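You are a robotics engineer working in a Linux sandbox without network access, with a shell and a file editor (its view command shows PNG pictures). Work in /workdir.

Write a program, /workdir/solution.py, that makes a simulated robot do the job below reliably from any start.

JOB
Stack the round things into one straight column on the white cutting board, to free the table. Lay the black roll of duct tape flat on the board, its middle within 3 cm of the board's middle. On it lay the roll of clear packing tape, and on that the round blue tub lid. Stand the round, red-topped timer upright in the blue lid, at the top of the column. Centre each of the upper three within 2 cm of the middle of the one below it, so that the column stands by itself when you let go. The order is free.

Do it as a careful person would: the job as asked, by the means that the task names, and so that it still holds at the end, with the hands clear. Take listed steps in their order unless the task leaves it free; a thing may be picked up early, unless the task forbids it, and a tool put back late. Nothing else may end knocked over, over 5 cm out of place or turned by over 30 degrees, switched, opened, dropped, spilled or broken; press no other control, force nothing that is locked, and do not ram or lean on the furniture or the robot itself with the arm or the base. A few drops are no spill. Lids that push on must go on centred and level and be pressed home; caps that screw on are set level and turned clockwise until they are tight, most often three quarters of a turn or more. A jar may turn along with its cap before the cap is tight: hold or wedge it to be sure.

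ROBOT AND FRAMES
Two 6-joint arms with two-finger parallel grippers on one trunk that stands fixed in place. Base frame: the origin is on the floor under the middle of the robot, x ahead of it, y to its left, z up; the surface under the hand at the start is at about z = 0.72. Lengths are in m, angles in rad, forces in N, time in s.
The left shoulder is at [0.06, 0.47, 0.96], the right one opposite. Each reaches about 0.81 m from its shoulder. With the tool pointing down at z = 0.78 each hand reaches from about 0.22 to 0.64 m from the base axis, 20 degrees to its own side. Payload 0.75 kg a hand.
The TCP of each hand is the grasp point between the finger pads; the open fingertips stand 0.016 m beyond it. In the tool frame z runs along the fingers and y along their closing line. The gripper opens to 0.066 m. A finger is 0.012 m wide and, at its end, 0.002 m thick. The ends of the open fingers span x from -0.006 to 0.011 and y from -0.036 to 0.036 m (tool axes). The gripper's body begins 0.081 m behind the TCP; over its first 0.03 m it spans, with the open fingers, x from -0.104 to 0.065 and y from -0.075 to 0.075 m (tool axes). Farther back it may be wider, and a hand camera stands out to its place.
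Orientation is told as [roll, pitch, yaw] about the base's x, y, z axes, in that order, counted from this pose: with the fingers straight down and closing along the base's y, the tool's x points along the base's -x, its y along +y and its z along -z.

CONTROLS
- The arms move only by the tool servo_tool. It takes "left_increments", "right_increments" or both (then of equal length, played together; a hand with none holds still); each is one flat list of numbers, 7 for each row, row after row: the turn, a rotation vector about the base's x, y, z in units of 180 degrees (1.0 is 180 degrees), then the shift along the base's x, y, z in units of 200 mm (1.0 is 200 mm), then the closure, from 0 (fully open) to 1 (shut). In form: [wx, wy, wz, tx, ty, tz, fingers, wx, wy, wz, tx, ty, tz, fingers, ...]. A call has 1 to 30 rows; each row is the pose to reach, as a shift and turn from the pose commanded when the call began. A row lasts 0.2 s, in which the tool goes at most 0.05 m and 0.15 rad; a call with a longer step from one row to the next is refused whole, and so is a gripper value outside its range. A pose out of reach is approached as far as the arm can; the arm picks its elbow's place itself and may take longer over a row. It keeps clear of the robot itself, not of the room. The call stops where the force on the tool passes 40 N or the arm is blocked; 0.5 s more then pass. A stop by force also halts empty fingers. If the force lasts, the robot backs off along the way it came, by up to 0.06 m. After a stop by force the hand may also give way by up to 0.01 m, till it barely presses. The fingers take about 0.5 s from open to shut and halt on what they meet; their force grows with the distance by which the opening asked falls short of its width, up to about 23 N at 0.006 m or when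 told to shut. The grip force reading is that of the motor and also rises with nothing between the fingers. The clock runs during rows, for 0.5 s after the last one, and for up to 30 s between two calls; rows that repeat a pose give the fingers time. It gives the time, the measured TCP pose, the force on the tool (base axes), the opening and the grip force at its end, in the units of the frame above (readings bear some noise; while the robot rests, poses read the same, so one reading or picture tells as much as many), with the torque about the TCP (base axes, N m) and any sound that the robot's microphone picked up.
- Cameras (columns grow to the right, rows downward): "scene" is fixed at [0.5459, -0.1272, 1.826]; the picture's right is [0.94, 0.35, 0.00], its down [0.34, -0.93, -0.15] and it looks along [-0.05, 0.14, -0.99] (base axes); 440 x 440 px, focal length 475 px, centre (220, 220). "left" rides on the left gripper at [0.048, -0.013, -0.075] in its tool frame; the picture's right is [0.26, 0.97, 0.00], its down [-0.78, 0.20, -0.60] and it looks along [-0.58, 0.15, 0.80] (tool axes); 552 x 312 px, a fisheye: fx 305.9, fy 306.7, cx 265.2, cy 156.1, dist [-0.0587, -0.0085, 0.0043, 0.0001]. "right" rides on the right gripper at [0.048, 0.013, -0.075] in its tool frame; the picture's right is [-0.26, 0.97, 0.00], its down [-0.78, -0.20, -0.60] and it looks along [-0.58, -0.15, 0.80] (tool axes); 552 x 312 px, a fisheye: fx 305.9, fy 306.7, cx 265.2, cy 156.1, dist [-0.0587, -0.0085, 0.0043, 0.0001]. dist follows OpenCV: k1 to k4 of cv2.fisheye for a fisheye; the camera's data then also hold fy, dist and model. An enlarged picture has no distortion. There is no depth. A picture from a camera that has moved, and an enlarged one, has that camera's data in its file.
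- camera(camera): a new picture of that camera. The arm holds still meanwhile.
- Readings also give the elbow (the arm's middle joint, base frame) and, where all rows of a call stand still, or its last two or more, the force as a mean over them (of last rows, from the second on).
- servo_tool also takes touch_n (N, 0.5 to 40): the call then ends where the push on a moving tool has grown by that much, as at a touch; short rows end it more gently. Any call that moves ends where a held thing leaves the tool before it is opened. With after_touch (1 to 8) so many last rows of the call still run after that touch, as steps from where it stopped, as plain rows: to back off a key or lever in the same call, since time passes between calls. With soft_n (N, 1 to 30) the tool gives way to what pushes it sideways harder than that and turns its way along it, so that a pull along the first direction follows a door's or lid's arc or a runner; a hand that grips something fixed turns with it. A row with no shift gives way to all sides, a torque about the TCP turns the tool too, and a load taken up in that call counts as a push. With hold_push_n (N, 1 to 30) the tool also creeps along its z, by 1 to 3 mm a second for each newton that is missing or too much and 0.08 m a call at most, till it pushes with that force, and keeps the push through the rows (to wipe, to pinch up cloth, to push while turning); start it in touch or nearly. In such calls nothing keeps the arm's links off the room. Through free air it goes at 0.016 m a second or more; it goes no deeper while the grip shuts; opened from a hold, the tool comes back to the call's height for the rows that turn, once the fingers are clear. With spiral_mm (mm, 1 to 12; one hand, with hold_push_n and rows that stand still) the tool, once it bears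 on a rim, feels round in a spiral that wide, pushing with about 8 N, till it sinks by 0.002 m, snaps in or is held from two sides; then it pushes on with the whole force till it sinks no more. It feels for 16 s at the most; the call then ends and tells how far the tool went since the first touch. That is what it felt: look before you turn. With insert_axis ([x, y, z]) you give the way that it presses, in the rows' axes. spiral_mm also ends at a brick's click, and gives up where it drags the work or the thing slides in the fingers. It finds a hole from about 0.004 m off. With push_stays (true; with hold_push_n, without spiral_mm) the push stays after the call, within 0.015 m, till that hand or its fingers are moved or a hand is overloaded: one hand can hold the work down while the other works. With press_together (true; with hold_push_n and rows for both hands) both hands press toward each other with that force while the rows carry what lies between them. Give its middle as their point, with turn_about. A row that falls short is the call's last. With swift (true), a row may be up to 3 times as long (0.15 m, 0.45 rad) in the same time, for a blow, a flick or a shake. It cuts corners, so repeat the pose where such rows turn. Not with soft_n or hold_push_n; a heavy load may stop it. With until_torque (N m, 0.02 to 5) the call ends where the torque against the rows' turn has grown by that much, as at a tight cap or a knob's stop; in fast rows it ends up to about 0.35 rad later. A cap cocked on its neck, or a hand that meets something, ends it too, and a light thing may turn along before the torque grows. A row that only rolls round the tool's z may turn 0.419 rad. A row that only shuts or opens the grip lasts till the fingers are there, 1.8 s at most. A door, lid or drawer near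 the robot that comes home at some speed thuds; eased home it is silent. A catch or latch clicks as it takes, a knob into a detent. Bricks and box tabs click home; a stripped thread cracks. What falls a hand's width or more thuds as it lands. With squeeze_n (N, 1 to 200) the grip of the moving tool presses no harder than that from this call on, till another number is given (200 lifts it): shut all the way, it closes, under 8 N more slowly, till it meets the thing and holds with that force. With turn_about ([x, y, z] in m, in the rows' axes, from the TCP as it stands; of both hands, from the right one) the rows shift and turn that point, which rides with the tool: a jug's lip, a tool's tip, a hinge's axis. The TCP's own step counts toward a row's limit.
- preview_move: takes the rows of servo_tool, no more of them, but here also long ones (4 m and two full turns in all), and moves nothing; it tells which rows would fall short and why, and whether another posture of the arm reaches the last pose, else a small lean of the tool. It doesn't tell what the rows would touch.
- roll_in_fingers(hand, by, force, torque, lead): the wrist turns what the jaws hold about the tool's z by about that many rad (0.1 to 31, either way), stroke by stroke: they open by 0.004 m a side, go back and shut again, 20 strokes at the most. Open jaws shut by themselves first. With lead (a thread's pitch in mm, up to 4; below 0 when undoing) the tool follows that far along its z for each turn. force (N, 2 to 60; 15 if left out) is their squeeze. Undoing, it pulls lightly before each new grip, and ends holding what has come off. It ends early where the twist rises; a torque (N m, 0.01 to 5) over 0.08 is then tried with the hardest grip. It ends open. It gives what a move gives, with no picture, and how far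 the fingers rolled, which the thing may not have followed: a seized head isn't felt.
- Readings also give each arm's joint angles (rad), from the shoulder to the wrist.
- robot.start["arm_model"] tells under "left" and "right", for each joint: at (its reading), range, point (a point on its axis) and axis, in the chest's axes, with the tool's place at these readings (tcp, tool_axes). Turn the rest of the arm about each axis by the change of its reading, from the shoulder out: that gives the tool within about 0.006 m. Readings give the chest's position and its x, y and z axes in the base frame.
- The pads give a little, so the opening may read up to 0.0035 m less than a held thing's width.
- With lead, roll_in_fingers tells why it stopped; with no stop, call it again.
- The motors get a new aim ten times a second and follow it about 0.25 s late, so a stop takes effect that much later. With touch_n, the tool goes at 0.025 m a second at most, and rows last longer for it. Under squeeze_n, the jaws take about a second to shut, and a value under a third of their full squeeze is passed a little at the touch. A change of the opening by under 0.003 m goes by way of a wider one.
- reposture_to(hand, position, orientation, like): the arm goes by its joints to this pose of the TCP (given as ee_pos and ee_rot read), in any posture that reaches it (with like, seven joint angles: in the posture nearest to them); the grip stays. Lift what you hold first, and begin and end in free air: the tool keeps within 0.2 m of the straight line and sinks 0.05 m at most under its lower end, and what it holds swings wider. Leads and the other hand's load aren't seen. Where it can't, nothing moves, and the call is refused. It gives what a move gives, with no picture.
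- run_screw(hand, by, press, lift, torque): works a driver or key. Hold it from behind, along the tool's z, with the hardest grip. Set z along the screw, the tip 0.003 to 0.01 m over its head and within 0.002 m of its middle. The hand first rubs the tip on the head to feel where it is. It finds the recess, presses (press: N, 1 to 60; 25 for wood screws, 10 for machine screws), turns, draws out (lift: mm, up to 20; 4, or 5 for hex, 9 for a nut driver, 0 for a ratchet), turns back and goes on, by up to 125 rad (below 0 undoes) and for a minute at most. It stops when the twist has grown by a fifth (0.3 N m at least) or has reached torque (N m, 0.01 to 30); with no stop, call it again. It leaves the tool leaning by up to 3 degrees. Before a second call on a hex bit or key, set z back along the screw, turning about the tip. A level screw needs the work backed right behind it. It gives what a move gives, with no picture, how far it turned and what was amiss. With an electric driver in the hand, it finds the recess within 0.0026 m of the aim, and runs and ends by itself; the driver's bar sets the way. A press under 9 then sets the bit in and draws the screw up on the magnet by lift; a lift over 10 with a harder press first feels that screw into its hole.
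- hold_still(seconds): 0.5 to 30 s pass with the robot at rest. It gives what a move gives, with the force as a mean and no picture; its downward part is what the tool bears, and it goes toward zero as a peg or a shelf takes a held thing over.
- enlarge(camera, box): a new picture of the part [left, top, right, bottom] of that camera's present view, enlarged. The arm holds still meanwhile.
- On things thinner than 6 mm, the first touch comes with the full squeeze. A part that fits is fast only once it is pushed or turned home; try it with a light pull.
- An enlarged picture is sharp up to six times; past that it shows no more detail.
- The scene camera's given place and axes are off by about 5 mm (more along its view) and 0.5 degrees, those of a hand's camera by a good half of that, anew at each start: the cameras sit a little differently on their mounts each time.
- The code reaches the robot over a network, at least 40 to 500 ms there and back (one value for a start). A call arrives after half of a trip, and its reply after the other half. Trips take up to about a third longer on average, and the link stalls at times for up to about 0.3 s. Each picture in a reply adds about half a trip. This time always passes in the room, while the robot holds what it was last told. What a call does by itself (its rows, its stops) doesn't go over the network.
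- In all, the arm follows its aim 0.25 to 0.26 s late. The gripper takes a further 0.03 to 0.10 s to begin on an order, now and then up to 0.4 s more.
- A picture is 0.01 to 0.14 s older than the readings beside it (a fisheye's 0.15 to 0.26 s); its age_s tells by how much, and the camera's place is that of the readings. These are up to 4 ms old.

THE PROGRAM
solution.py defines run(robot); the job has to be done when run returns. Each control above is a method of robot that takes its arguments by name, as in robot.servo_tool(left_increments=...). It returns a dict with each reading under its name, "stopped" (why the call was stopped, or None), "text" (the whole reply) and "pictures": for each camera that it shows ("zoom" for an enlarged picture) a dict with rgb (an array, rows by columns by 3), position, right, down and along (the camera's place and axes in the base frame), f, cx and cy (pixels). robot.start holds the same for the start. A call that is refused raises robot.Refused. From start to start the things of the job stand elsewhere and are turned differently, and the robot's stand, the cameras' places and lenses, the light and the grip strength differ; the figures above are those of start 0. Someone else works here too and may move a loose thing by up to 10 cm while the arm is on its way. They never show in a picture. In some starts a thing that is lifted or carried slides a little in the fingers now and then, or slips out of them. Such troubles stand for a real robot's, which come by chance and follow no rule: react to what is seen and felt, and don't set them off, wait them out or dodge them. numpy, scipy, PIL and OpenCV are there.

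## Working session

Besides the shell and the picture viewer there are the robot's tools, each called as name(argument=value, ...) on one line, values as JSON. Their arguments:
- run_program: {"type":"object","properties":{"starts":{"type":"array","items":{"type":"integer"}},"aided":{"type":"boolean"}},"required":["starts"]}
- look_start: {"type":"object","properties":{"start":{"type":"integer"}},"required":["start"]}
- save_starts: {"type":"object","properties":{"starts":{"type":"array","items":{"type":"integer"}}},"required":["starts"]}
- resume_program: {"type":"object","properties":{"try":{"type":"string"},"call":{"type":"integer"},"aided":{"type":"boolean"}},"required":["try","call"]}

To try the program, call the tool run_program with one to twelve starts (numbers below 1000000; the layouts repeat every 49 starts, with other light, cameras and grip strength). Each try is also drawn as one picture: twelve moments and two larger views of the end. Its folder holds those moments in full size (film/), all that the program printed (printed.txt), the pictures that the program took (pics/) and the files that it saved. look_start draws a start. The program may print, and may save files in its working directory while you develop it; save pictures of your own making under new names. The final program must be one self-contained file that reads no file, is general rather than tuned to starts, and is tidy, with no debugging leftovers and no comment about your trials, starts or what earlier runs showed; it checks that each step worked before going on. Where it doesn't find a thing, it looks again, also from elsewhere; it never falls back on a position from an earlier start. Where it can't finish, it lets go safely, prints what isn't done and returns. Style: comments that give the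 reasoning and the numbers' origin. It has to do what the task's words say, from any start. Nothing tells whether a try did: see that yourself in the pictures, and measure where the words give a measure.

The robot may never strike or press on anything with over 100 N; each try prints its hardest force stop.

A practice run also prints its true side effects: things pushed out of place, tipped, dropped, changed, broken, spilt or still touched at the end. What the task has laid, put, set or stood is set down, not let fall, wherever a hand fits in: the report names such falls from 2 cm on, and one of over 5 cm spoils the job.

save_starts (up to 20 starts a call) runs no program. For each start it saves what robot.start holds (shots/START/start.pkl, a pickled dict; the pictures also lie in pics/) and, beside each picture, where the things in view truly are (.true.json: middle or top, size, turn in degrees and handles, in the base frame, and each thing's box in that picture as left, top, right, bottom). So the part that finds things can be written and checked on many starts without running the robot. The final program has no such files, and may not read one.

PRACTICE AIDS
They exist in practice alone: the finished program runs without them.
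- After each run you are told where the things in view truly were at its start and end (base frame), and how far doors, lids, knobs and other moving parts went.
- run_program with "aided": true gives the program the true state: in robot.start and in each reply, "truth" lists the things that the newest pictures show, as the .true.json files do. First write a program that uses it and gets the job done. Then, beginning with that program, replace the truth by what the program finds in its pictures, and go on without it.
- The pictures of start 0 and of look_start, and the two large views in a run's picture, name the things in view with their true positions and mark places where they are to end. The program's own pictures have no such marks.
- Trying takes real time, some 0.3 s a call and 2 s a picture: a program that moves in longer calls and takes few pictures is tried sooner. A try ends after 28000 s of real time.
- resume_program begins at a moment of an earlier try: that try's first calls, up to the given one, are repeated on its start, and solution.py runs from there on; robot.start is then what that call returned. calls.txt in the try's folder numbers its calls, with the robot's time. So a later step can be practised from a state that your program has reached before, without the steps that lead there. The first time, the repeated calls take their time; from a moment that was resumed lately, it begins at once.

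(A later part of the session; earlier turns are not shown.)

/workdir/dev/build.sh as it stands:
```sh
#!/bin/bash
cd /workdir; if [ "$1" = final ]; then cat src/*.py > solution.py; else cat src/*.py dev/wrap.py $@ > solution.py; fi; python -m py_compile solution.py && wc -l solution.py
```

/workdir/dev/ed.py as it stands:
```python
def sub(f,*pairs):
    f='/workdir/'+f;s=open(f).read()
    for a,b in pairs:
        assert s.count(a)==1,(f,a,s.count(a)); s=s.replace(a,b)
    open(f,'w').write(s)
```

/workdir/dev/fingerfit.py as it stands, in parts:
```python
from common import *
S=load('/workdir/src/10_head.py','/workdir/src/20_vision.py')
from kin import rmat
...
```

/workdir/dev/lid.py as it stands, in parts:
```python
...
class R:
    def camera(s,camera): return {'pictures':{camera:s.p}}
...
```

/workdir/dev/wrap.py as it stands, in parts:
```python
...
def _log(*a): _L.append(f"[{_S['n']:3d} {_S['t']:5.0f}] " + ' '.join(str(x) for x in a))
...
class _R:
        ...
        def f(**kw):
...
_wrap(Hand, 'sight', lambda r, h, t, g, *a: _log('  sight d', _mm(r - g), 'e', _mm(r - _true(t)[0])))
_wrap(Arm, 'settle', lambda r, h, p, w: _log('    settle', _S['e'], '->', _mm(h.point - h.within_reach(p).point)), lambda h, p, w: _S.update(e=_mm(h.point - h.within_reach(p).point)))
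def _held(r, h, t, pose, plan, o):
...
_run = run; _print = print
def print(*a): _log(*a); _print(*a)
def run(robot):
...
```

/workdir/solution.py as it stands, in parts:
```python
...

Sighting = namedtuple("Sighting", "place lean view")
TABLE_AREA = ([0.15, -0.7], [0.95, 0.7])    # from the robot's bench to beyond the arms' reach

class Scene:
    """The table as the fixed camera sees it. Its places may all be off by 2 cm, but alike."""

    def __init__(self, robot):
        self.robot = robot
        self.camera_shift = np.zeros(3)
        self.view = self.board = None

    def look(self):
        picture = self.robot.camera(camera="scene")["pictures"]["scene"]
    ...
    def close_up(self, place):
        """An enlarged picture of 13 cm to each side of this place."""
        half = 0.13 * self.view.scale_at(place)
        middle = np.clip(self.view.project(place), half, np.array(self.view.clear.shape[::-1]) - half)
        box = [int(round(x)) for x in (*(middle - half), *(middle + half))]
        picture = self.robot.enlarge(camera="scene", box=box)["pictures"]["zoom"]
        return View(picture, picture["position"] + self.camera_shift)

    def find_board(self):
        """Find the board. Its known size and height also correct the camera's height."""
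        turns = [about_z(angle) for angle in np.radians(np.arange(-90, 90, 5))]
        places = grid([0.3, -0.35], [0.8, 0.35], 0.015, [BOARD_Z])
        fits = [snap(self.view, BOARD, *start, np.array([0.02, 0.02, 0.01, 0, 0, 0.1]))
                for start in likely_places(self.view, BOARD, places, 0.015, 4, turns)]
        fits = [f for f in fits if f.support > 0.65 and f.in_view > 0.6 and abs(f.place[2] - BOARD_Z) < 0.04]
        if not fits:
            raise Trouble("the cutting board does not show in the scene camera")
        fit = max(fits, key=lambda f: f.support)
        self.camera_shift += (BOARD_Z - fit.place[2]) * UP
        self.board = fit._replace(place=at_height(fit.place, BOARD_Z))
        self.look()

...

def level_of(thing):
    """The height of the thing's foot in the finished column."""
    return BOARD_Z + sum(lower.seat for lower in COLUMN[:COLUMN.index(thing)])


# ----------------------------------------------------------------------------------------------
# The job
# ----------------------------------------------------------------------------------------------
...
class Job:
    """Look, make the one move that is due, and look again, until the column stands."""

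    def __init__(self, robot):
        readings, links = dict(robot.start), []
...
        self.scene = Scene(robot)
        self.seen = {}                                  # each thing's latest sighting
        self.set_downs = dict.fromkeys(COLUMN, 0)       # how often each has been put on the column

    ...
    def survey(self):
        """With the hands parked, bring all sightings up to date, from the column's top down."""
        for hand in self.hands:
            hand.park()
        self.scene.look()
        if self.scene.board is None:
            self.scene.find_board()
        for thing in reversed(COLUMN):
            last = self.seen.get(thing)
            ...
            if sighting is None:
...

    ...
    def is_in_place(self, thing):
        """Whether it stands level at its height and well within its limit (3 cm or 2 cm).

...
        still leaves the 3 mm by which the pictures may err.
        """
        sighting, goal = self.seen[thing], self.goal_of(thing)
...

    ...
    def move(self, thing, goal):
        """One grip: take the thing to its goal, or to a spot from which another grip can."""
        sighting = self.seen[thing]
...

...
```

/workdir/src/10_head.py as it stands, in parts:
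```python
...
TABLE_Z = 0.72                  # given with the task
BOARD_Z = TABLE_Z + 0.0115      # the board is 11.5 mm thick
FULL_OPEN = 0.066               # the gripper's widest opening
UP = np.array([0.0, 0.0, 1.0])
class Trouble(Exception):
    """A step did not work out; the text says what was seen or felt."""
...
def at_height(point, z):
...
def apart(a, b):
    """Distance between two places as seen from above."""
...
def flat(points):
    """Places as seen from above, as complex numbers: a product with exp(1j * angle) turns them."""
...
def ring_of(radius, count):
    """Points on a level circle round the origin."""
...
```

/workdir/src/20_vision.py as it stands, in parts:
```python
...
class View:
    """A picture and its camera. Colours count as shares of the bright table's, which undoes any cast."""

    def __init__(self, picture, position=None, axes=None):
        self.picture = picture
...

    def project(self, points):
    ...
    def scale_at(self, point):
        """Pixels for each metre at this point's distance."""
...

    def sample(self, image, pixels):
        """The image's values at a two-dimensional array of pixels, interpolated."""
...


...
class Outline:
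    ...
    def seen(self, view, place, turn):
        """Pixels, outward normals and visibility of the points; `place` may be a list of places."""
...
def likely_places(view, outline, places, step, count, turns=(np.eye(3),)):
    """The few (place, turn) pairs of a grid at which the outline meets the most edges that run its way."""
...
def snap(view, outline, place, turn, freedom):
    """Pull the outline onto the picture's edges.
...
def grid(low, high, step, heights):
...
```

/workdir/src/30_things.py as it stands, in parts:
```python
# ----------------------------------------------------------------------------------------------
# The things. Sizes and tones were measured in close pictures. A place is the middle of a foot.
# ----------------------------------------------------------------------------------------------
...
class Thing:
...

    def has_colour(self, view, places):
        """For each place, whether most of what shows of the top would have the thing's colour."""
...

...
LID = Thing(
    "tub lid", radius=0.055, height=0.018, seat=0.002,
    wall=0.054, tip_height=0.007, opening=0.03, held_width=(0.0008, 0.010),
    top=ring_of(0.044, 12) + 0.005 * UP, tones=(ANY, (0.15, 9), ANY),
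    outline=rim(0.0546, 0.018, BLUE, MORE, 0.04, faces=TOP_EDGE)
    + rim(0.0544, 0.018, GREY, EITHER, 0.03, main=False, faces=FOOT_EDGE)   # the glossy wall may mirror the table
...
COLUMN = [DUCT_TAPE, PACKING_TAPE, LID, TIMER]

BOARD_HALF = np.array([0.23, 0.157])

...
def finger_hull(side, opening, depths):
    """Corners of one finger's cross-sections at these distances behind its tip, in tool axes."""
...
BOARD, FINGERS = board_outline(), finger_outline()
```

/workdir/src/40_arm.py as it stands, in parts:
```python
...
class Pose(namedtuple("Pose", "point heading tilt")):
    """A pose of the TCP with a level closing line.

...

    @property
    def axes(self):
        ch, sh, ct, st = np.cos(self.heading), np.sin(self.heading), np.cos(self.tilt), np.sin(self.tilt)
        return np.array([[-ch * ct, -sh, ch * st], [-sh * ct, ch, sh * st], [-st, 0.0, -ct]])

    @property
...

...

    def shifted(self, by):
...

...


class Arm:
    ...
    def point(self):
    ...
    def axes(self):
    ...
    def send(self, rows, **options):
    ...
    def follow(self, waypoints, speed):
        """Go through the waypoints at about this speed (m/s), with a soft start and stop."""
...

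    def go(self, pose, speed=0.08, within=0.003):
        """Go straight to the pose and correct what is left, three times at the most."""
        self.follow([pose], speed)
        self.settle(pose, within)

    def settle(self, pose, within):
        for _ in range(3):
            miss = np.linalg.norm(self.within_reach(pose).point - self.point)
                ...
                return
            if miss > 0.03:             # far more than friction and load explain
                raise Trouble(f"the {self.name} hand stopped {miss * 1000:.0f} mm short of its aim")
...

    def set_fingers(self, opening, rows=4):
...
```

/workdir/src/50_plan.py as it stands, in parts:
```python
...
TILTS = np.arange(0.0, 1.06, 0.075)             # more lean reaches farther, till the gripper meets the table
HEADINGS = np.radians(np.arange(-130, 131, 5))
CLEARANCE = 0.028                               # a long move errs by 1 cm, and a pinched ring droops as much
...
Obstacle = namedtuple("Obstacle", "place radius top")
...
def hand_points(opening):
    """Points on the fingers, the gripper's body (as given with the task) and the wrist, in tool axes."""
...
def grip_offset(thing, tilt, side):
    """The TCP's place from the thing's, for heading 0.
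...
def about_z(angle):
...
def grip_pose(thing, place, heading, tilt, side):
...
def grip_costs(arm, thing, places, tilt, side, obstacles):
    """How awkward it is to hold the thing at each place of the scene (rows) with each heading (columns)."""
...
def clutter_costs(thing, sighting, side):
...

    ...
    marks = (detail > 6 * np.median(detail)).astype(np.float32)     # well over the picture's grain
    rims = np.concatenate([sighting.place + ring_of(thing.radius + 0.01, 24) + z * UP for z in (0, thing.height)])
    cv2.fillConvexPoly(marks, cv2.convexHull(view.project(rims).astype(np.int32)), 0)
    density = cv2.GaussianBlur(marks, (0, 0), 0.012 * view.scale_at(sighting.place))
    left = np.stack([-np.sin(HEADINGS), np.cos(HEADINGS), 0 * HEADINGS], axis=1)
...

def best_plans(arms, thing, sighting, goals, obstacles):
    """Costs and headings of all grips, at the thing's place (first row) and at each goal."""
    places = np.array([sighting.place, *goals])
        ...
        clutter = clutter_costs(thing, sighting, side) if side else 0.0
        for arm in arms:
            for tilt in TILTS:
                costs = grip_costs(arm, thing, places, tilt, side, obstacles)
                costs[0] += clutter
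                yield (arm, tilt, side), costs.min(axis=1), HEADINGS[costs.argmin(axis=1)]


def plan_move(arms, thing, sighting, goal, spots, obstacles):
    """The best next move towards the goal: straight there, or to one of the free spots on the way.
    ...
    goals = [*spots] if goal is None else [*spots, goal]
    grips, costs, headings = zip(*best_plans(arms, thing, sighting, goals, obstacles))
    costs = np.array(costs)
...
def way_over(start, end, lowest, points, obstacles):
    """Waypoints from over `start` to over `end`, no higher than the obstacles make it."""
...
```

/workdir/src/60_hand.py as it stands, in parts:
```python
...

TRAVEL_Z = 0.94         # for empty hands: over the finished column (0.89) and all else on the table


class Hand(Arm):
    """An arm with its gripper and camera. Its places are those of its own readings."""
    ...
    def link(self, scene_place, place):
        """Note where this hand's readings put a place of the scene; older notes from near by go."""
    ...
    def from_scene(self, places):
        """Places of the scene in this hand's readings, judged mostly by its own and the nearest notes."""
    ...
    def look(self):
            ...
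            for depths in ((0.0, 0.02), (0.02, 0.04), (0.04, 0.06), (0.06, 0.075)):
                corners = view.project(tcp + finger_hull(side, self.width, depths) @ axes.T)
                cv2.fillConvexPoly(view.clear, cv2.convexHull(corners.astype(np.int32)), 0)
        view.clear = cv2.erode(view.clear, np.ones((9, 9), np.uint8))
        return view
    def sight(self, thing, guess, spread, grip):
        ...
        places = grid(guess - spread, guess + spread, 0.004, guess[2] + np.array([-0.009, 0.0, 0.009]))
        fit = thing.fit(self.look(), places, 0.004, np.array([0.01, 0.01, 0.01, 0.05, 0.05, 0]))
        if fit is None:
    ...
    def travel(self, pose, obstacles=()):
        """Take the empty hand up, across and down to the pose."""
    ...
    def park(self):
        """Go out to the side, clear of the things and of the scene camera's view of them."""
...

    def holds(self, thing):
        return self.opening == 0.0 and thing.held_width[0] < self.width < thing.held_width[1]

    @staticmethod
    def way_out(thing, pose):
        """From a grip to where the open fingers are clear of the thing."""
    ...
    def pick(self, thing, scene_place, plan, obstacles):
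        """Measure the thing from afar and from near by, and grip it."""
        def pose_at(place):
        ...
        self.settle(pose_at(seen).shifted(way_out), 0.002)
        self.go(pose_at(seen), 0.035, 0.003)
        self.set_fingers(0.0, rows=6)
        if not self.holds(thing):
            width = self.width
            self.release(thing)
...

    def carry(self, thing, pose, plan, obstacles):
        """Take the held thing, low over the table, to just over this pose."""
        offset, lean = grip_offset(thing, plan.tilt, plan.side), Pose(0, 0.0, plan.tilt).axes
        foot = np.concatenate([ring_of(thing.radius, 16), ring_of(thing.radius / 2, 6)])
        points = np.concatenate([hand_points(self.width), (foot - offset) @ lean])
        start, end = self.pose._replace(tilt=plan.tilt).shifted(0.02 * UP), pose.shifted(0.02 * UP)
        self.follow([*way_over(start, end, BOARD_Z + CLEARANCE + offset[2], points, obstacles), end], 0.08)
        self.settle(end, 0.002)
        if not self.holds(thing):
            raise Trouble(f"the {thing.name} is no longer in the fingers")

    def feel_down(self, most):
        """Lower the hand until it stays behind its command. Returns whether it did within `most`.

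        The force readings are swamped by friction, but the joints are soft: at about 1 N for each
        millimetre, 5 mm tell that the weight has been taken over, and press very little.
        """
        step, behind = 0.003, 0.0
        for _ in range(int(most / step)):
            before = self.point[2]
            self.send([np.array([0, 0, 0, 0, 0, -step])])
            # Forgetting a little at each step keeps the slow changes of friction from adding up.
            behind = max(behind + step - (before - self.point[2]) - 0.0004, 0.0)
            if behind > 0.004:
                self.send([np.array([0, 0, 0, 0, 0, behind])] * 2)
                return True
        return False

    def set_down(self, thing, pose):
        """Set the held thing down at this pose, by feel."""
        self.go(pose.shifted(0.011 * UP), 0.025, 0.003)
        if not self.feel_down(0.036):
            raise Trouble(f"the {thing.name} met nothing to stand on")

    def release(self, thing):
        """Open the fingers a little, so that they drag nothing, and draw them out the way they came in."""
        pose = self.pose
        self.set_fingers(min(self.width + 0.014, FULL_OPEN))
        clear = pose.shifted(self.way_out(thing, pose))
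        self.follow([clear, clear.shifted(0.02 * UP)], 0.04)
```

View /workdir/runs/008_start22/film.png

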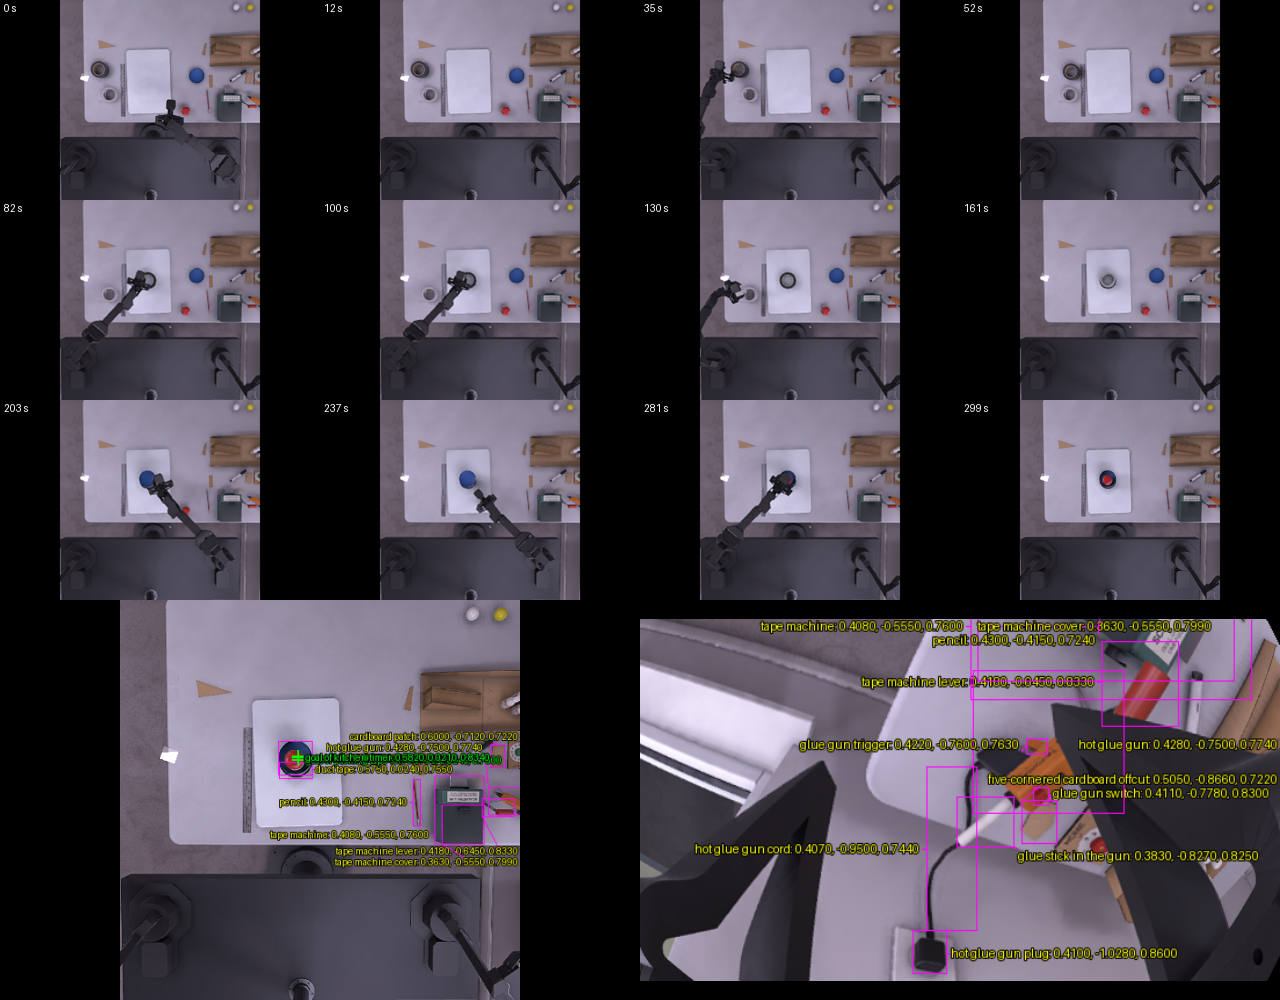

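```bash
cd /workdir && cat > src/70_job.py <<'E'


# ----------------------------------------------------------------------------------------------
# The scene camera
# ----------------------------------------------------------------------------------------------

Sighting = namedtuple("Sighting", "place lean view")
TABLE_AREA = ([0.15, -0.7], [0.95, 0.7])    # from the robot's bench to beyond the arms' reach


class Scene:
    """The table as the fixed camera sees it. Its places may all be off by 2 cm, but alike."""

    def __init__(self, robot):
        self.robot = robot
        self.camera_shift = np.zeros(3)
        self.view = self.board = None

    def look(self):
        picture = self.robot.camera(camera="scene")["pictures"]["scene"]
        self.view = View(picture, picture["position"] + self.camera_shift)

    def close_up(self, place):
        """An enlarged picture of 13 cm to each side of this place."""
        half = 0.13 * self.view.scale_at(place)
        middle = np.clip(self.view.project(place), half, np.array(self.view.clear.shape[::-1]) - half)
        box = [int(round(x)) for x in (*(middle - half), *(middle + half))]
        picture = self.robot.enlarge(camera="scene", box=box)["pictures"]["zoom"]
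        return View(picture, picture["position"] + self.camera_shift)

    def find_board(self):
        """Find the board in the present view. The first time, its size corrects the camera's height."""
        def best_of(starts, rise):
            fits = [snap(self.view, BOARD, *start, np.array([0.02, 0.02, rise, 0, 0, 0.1])) for start in starts]
            fits = [f for f in fits if f.support > 0.65 and f.in_view > 0.6 and abs(f.place[2] - BOARD_Z) < 0.04]
            return max(fits, key=lambda f: f.matches, default=None)

        fit = self.board and best_of([self.board[:2]], 0.0)
        if fit is None:
            turns = [about_z(angle) for angle in np.radians(np.arange(-90, 90, 5))]
            places = grid([0.3, -0.35], [0.8, 0.35], 0.015, [BOARD_Z])
            fit = best_of(likely_places(self.view, BOARD, places, 0.015, 4, turns), 0.0 if self.board else 0.01)
        if fit is None:
            raise Trouble("the cutting board does not show in the scene camera")
        self.camera_shift += (BOARD_Z - fit.place[2]) * UP
        self.view.position += (BOARD_Z - fit.place[2]) * UP
        self.board = fit._replace(place=at_height(fit.place, BOARD_Z))

    def heights_at(self, thing, place):
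        """The heights at which the thing may stand here: on table or board, or in the column."""
        on_board = (np.abs((place - self.board.place) @ self.board.turn)[:2] < BOARD_HALF).all()
        ground = BOARD_Z if on_board else TABLE_Z
        return sorted({ground, level_of(thing) if apart(place, self.board.place) < 0.14 else ground})

    def measure(self, thing, guess, spread=0.04, cover=()):
        """The thing within `spread` of the guess, from an enlarged picture, or None.

        `cover` holds the things that hide a part of it, with their places.
        """
        view = self.close_up(guess + thing.height * UP)
        for other, place in cover:
            view.paint(view.clear, other.hull(place, 0.003))
        places = grid(guess - spread, guess + spread, 0.003, self.heights_at(thing, guess))
        fit = thing.fit(view, places, 0.003, np.array([0.01, 0.01, 0.01, 0.03, 0.03, 0]))
        if fit is None:
            return None
        # Its size in the picture tells its height within 1 cm: enough to tell what it stands on.
        top = fit.place + thing.height * fit.turn[:, 2]
        foot = top[2] - thing.height
        height = min(self.heights_at(thing, top), key=lambda z: abs(z - foot))
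        if abs(height - foot) > 0.02:
            height = foot
        if height < TABLE_Z:
            return None
        ray = top - view.position
        place = at_height(top + ray * (height - foot) / ray[2], height)
        return Sighting(place, np.arccos(min(fit.turn[2, 2], 1.0)), view)

    def search(self, thing):
        """Try the likeliest places of the whole view, one after the other."""
        middle = self.board.place
        places = np.concatenate([grid(*TABLE_AREA, 0.008, [TABLE_Z]),
                                 grid(middle - 0.06, middle + 0.06, 0.008, [level_of(thing)])])
        places = places[thing.has_colour(self.view, places)]
        sightings = (self.measure(thing, place) for place, _ in likely_places(self.view, thing.outline, places, 0.008, 4))
        return next(filter(None, sightings), None)


# ----------------------------------------------------------------------------------------------
# The job
# ----------------------------------------------------------------------------------------------

MOST_MOVES = 14         # four to eight are needed if nothing goes wrong


class Job:
    """Look, make the one move that is due, and look again, until the column stands."""

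    def __init__(self, robot):
        readings, links = dict(robot.start), []
        self.hands = [Hand(robot, name, readings, links) for name in ("left", "right")]
        self.scene = Scene(robot)
        self.seen = {}                                  # each thing's latest sighting
        self.set_downs = dict.fromkeys(COLUMN, 0)       # how often each has been put on the column
        self.misses = []                                # (hand, place, heading) of grips that went wrong
        self.last_put = None                            # (hand, thing, where by the hand's readings)

    def things_on(self, thing):
        """The things that were last seen on this one, directly or higher up."""
        place = self.seen[thing].place
        return [other for other, (there, *_) in self.seen.items()
                if apart(there, place) < 0.05 and there[2] + other.height > place[2] + thing.height]

    def find(self, thing):
        """Look where the thing was last, then all over the table, then from the hands."""
        sighting = None
        if thing in self.seen:
            cover = [(other, self.seen[other].place) for other in self.things_on(thing)]
            if cover and thing is not LID:
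                return self.seen[thing]     # a roll's top does not show under a thing; the lid's rim does
            sighting = self.scene.measure(thing, self.seen[thing].place, cover=cover)
        sighting = sighting or self.scene.search(thing)
        for hand in self.hands:
            sighting = sighting or hand.search(thing)
        if sighting is None:
            raise Trouble(f"no camera shows the {thing.name} standing on the table")
        return sighting

    def survey(self):
        """With the hands parked, bring all sightings up to date, from the column's top down."""
        for hand in self.hands:
            hand.park()
        self.scene.look()
        self.scene.find_board()
        for thing in reversed(COLUMN):
            self.seen[thing] = self.find(thing)
        if self.last_put:
            hand, thing, place = self.last_put
            if apart(hand.from_scene(self.seen[thing].place), place) < 0.03:
                hand.link(self.seen[thing].place, place)
            self.last_put = None

    def goal_of(self, thing):
        below = self.scene.board if thing is COLUMN[0] else self.seen[COLUMN[COLUMN.index(thing) - 1]]
        return at_height(below.place, level_of(thing))

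    def is_in_place(self, thing):
        """Whether it stands level at its height and well within its limit (3 cm or 2 cm).

        What is off by over 0.7 of the limit is set again, once; after that 0.85 will do, which
        still leaves the 3 mm by which the pictures may err.
        """
        sighting, goal = self.seen[thing], self.goal_of(thing)
        settled = self.set_downs[thing] > 1 or self.things_on(thing)
        limit = (0.03 if thing is COLUMN[0] else 0.02) * (0.85 if settled else 0.7)
        return apart(sighting.place, goal) < limit and abs(sighting.place[2] - goal[2]) < 0.001 and sighting.lean < 0.15

    def next_move(self):
        """The thing to move and its goal; the goal is None if the move is only to make room."""
        for level, thing in enumerate(COLUMN):
            if self.is_in_place(thing):
                continue
            goal = self.goal_of(thing)
            in_the_way = self.things_on(thing) + [
                other for other in COLUMN[level + 1:]
                if apart(self.seen[other].place, goal) < other.radius + thing.radius + 0.005]
            if in_the_way:
                return max(in_the_way, key=lambda other: self.seen[other].place[2] + other.height), None
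            return thing, goal
        return None, None

    def obstacles(self, things, hand=None):
        places = [hand.from_scene(self.seen[t].place) if hand else self.seen[t].place for t in things]
        return [Obstacle(place, t.radius, place[2] + t.height) for t, place in zip(things, places)]

    def free_spots(self, thing):
        """Places on the board with room for the fingers, away from its middle and the other things."""
        board, half = self.scene.board, BOARD_HALF - thing.radius - 0.015
        taken = [board.place] + [sighting.place for other, sighting in self.seen.items() if other is not thing]
        spots = board.place + grid(-half, half, half[1] / 3, [0.0]) @ board.turn.T
        return [spot for spot in spots if all(apart(spot, place) > thing.radius + 0.085 for place in taken)]

    def check_support(self, thing):
        """Make sure that what the thing is to stand on has not been moved meanwhile, unless the arm hides it."""
        if thing is not COLUMN[0]:
            below = COLUMN[COLUMN.index(thing) - 1]
            now = self.scene.measure(below, self.seen[below].place, spread=0.1)
            if now and apart(now.place, self.seen[below].place) > 0.01:
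                raise Trouble(f"the {below.name} has been moved")

    def move(self, thing, goal):
        """One grip: take the thing to its goal, or to a spot from which another grip can."""
        sighting = self.seen[thing]
        others = [other for other in COLUMN if other is not thing]
        # What the thing stands on, or is to stand on, lies below the fingers in any case.
        beside = [other for other in others if thing not in self.things_on(other)
                  and (goal is None or apart(self.seen[other].place, goal) > 0.04)]
        plan = plan_move(self.hands, thing, sighting, goal, self.free_spots(thing), self.obstacles(beside), self.misses)
        hand = plan.arm
        miss = (hand, sighting.place, plan.pick_heading)
        try:
            hand.pick(thing, sighting.place, plan, self.obstacles(others, hand))
            miss = (hand, plan.goal, plan.place_heading)
            if plan.goal is goal and apart(sighting.place, goal) > 0.05:
                self.check_support(thing)
            put = hand.put(thing, plan.goal, plan.place_heading, plan, self.obstacles(others, hand))
        except Trouble:
            if hand.is_laden or miss[1] is sighting.place:      # a chance slip is no fault of the plan
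                self.misses.append(miss)
            if hand.is_laden:
                hand.put_back(thing, sighting.place, plan, self.obstacles(others, hand))
            raise
        self.seen[thing] = sighting._replace(place=plan.goal)
        self.set_downs[thing] += plan.goal is goal
        self.last_put = (hand, thing, put)

    def do(self):
        """Returns whether the last look showed the finished column."""
        for moves_left in range(MOST_MOVES, -1, -1):
            try:
                self.survey()
                thing, goal = self.next_move()
                if thing is None:
                    return True
                if moves_left:
                    self.move(thing, goal)
            except Trouble as trouble:
                print(f"Looking again, since {trouble}.")
        return False


def run(robot):
    job = Job(robot)
    if job.do():
        print("The column stands.")
    else:
        print("Not done.")
E
cd dev && python - <<'E'
from ed import sub
sub('src/20_vision.py',('''    def sample(self''','''    def paint(self, image, points):
        """Set the image to 0 where the convex body with these corners shows."""
        cv2.fillConvexPoly(image, cv2.convexHull(self.project(points).astype(np.int32)), 0)

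    def sample(self'''))
sub('src/30_things.py',('''    def has_colour(''','''    def hull(self, place, margin):
        return np.concatenate([place + ring_of(self.radius + margin, 24) + z * UP for z in (0, self.height)])

    def has_colour('''),
('seat=0.002','seat=0.004'),('tip_height=0.007','tip_height=0.008'),
('''BOARD_HALF = np''','''
def level_of(thing):
    """The height of the thing's foot in the finished column."""
    return BOARD_Z + sum(lower.seat for lower in COLUMN[:COLUMN.index(thing)])


BOARD_HALF = np'''))
sub('src/50_plan.py',
('''    rims = np.concatenate([sighting.place + ring_of(thing.radius + 0.01, 24) + z * UP for z in (0, thing.height)])
    cv2.fillConvexPoly(marks, cv2.convexHull(view.project(rims).astype(np.int32)), 0)
''','''    view.paint(marks, thing.hull(sighting.place, 0.01))
'''),
('def best_plans(arms, thing, sighting, goals, obstacles):','def best_headings(arms, thing, sighting, goals, obstacles, misses):'),
('''    """Costs and headings of all grips, at the thing's place (first row) and at each goal."""''','''    """For each grip, the best headings and their costs: at the thing's place, then at each goal."""'''),
('''        for arm in arms:
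            for tilt in TILTS:
                costs = grip_costs(arm, thing, places, tilt, side, obstacles)
''','''        for arm in arms:
            # What went wrong at a place is next tried from another side.
            shunned = sum(np.outer(np.abs(flat(places - place)) < 0.025, np.exp(-((HEADINGS - heading) / 0.5) ** 2))
                          for who, place, heading in misses if who is arm)
            for tilt in TILTS:
                costs = grip_costs(arm, thing, places, tilt, side, obstacles) + shunned
'''),
('def plan_move(arms, thing, sighting, goal, spots, obstacles):','def plan_move(arms, thing, sighting, goal, spots, obstacles, misses):'),
('best_plans(arms, thing, sighting, goals, obstacles))','best_headings(arms, thing, sighting, goals, obstacles, misses))'))
sub('src/40_arm.py',
('''    def go(self, pose, speed=0.08, within=0.003):
        """Go straight to the pose and correct what is left, three times at the most."""
        self.follow([pose], speed)
        self.settle(pose, within)

    def settle(self, pose, within):
''','''    def settle(self, pose, within, blocked=0.03):
        """Correct what is left of a move, three times at the most."""
'''),
('''            if miss > 0.03:             # far more than friction and load explain''','''            if miss > blocked:'''))
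s=open('/workdir/src/60_hand.py').read()
a=s.index("    def carry(self");s=s[:a]+'''    def carry(self, thing, pose, plan, obstacles):
        """Take the held thing, low over the table, to just over this pose."""
        offset, lean = grip_offset(thing, plan.tilt, plan.side), Pose(0, 0.0, plan.tilt).axes
        foot = np.concatenate([ring_of(thing.radius, 16), ring_of(thing.radius / 2, 6)])
        points = np.concatenate([hand_points(self.width), (foot - offset) @ lean])
        start, end = self.pose._replace(tilt=plan.tilt).shifted(0.02 * UP), pose.shifted(CLEARANCE * UP)
        self.follow([*way_over(start, end, BOARD_Z + CLEARANCE + offset[2], points, obstacles), end], 0.08)
        self.settle(end, 0.0025)

    def feel_down(self, most):
        """Lower the hand until it stays behind its command. Returns whether it did within `most`.

        The force readings are swamped by friction, but the joints are soft: at about 1 N for each
        millimetre, 5 mm tell that the weight has been taken over, and press very little.
        """
        step, behind = 0.003, 0.0
        for _ in range(int(most / step)):
            before = self.point[2]
            self.send([np.array([0, 0, 0, 0, 0, -step])])
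            # Forgetting a little at each step keeps the slow changes of friction from adding up.
            behind = max(behind + step - (before - self.point[2]) - 0.0005, 0.0)
            if behind > 0.005:
                self.send([np.array([0, 0, 0, 0, 0, behind])] * 2)
                return True
        return False

    def set_down(self, thing, pose):
        """Lower the held thing from just over this pose until it stands."""
        # The joints must be under way downward first, or their friction would feel like a touch.
        # The readings' height errs by up to 13 mm from one posture to another.
        top = self.point[2]
        for _ in range(3):
            self.follow([pose.shifted(0.014 * UP)], 0.025)
            if self.point[2] < top - 0.005:
                break
        if not self.feel_down(0.042):
            raise Trouble(f"the {thing.name} met nothing to stand on")

    def release(self, thing):
        """Open the fingers a little, so that they drag nothing, and draw them out the way they came in."""
        pose = self.pose
        self.set_fingers(min(self.width + 0.014, FULL_OPEN))
        clear = pose.shifted(self.way_out(thing, pose))
        self.follow([clear, clear.shifted(0.02 * UP)], 0.04)

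    def put(self, thing, scene_place, heading, plan, obstacles):
        """Carry the held thing to this place and leave it there. Returns where, by the readings."""
        place = self.from_scene(scene_place)
        pose = grip_pose(thing, place, heading, plan.tilt, plan.side)
        self.carry(thing, pose, plan, obstacles)
        if not self.is_laden:
            raise Trouble(f"the {thing.name} has slipped from the fingers")
        self.set_down(thing, pose)
        place = place + at_height(self.point - pose.point, 0.0)
        self.release(thing)
        return place

    def put_back(self, thing, scene_place, plan, obstacles):
        """Leave the held thing where it came from or, failing that, on what is right below."""
        try:
            self.put(thing, scene_place, plan.pick_heading, plan, obstacles)
        except Trouble:
            if self.is_laden:
                self.follow([self.pose.shifted(-0.01 * UP)], 0.025)
                self.feel_down(self.point[2] - TABLE_Z)
                self.release(thing)

    def search(self, thing):
        """Look over this hand's side of the table from above. Returns a sighting or None."""
        places = grid(*TABLE_AREA, 0.008, [TABLE_Z + 0.005])
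        for heading in self.side * np.array([0.1, -0.5, -1.0]):
            pose = Pose(at_height(self.shoulder, 1.02), heading, 0.0)
            self.travel(pose.shifted(0.32 * pose.ahead))
            view = self.look()
            fit = thing.fit(view, places[np.abs(flat(places - self.point)) < 0.5], 0.008, HAND_FREEDOM)
            if fit and abs(fit.place[2] - TABLE_Z) < 0.03:
                place = at_height(2 * fit.place - self.from_scene(fit.place), TABLE_Z)
                break
        else:
            place = None
        self.park()
        return None if place is None else Sighting(place, 0.0, view)
'''
open('/workdir/src/60_hand.py','w').write(s)
sub('src/60_hand.py',
('''                corners = view.project(tcp + finger_hull(side, self.width, depths) @ axes.T)
                cv2.fillConvexPoly(view.clear, cv2.convexHull(corners.astype(np.int32)), 0)
''','''                view.paint(view.clear, tcp + finger_hull(side, self.width, depths) @ axes.T)
'''),
('np.array([0.01, 0.01, 0.01, 0.05, 0.05, 0]))','HAND_FREEDOM)'),
('''all else on the table
''','''all else on the table
HAND_FREEDOM = np.array([0.01, 0.01, 0.01, 0.05, 0.05, 0.0])    # a hand's camera is off by about 3 degrees
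'''),
('''    def holds(self, thing):
        return self.opening == 0.0 and thing.held_width[0] < self.width < thing.held_width[1]
''','''    @property
    def is_laden(self):
        """Whether the shut fingers have something between them; the lid's wall reads 1.6 mm or more."""
        return self.opening == 0.0 and self.width > 0.0008
'''),
('''        self.go(pose_at(seen), 0.035, 0.003)
''','''        self.follow([pose_at(seen)], 0.035)
        self.settle(pose_at(seen), 0.003, blocked=0.014)
'''),
('''        if not self.holds(thing):
            width''','''        if not thing.held_width[0] < self.width < thing.held_width[1]:
            width'''))
sub('dev/wrap.py',("lambda r, h, p, w: _log('    settle'","lambda r, h, p, w, **k: _log('    settle'"),("lambda h, p, w: _S.update","lambda h, p, w, **k: _S.update"),
("def print(*a): _log(*a); _print(*a)","def print(*a): _log(*a); _print(*a)"))
E
cd /workdir; dev/build.sh
```

```text
1206 solution.py
```

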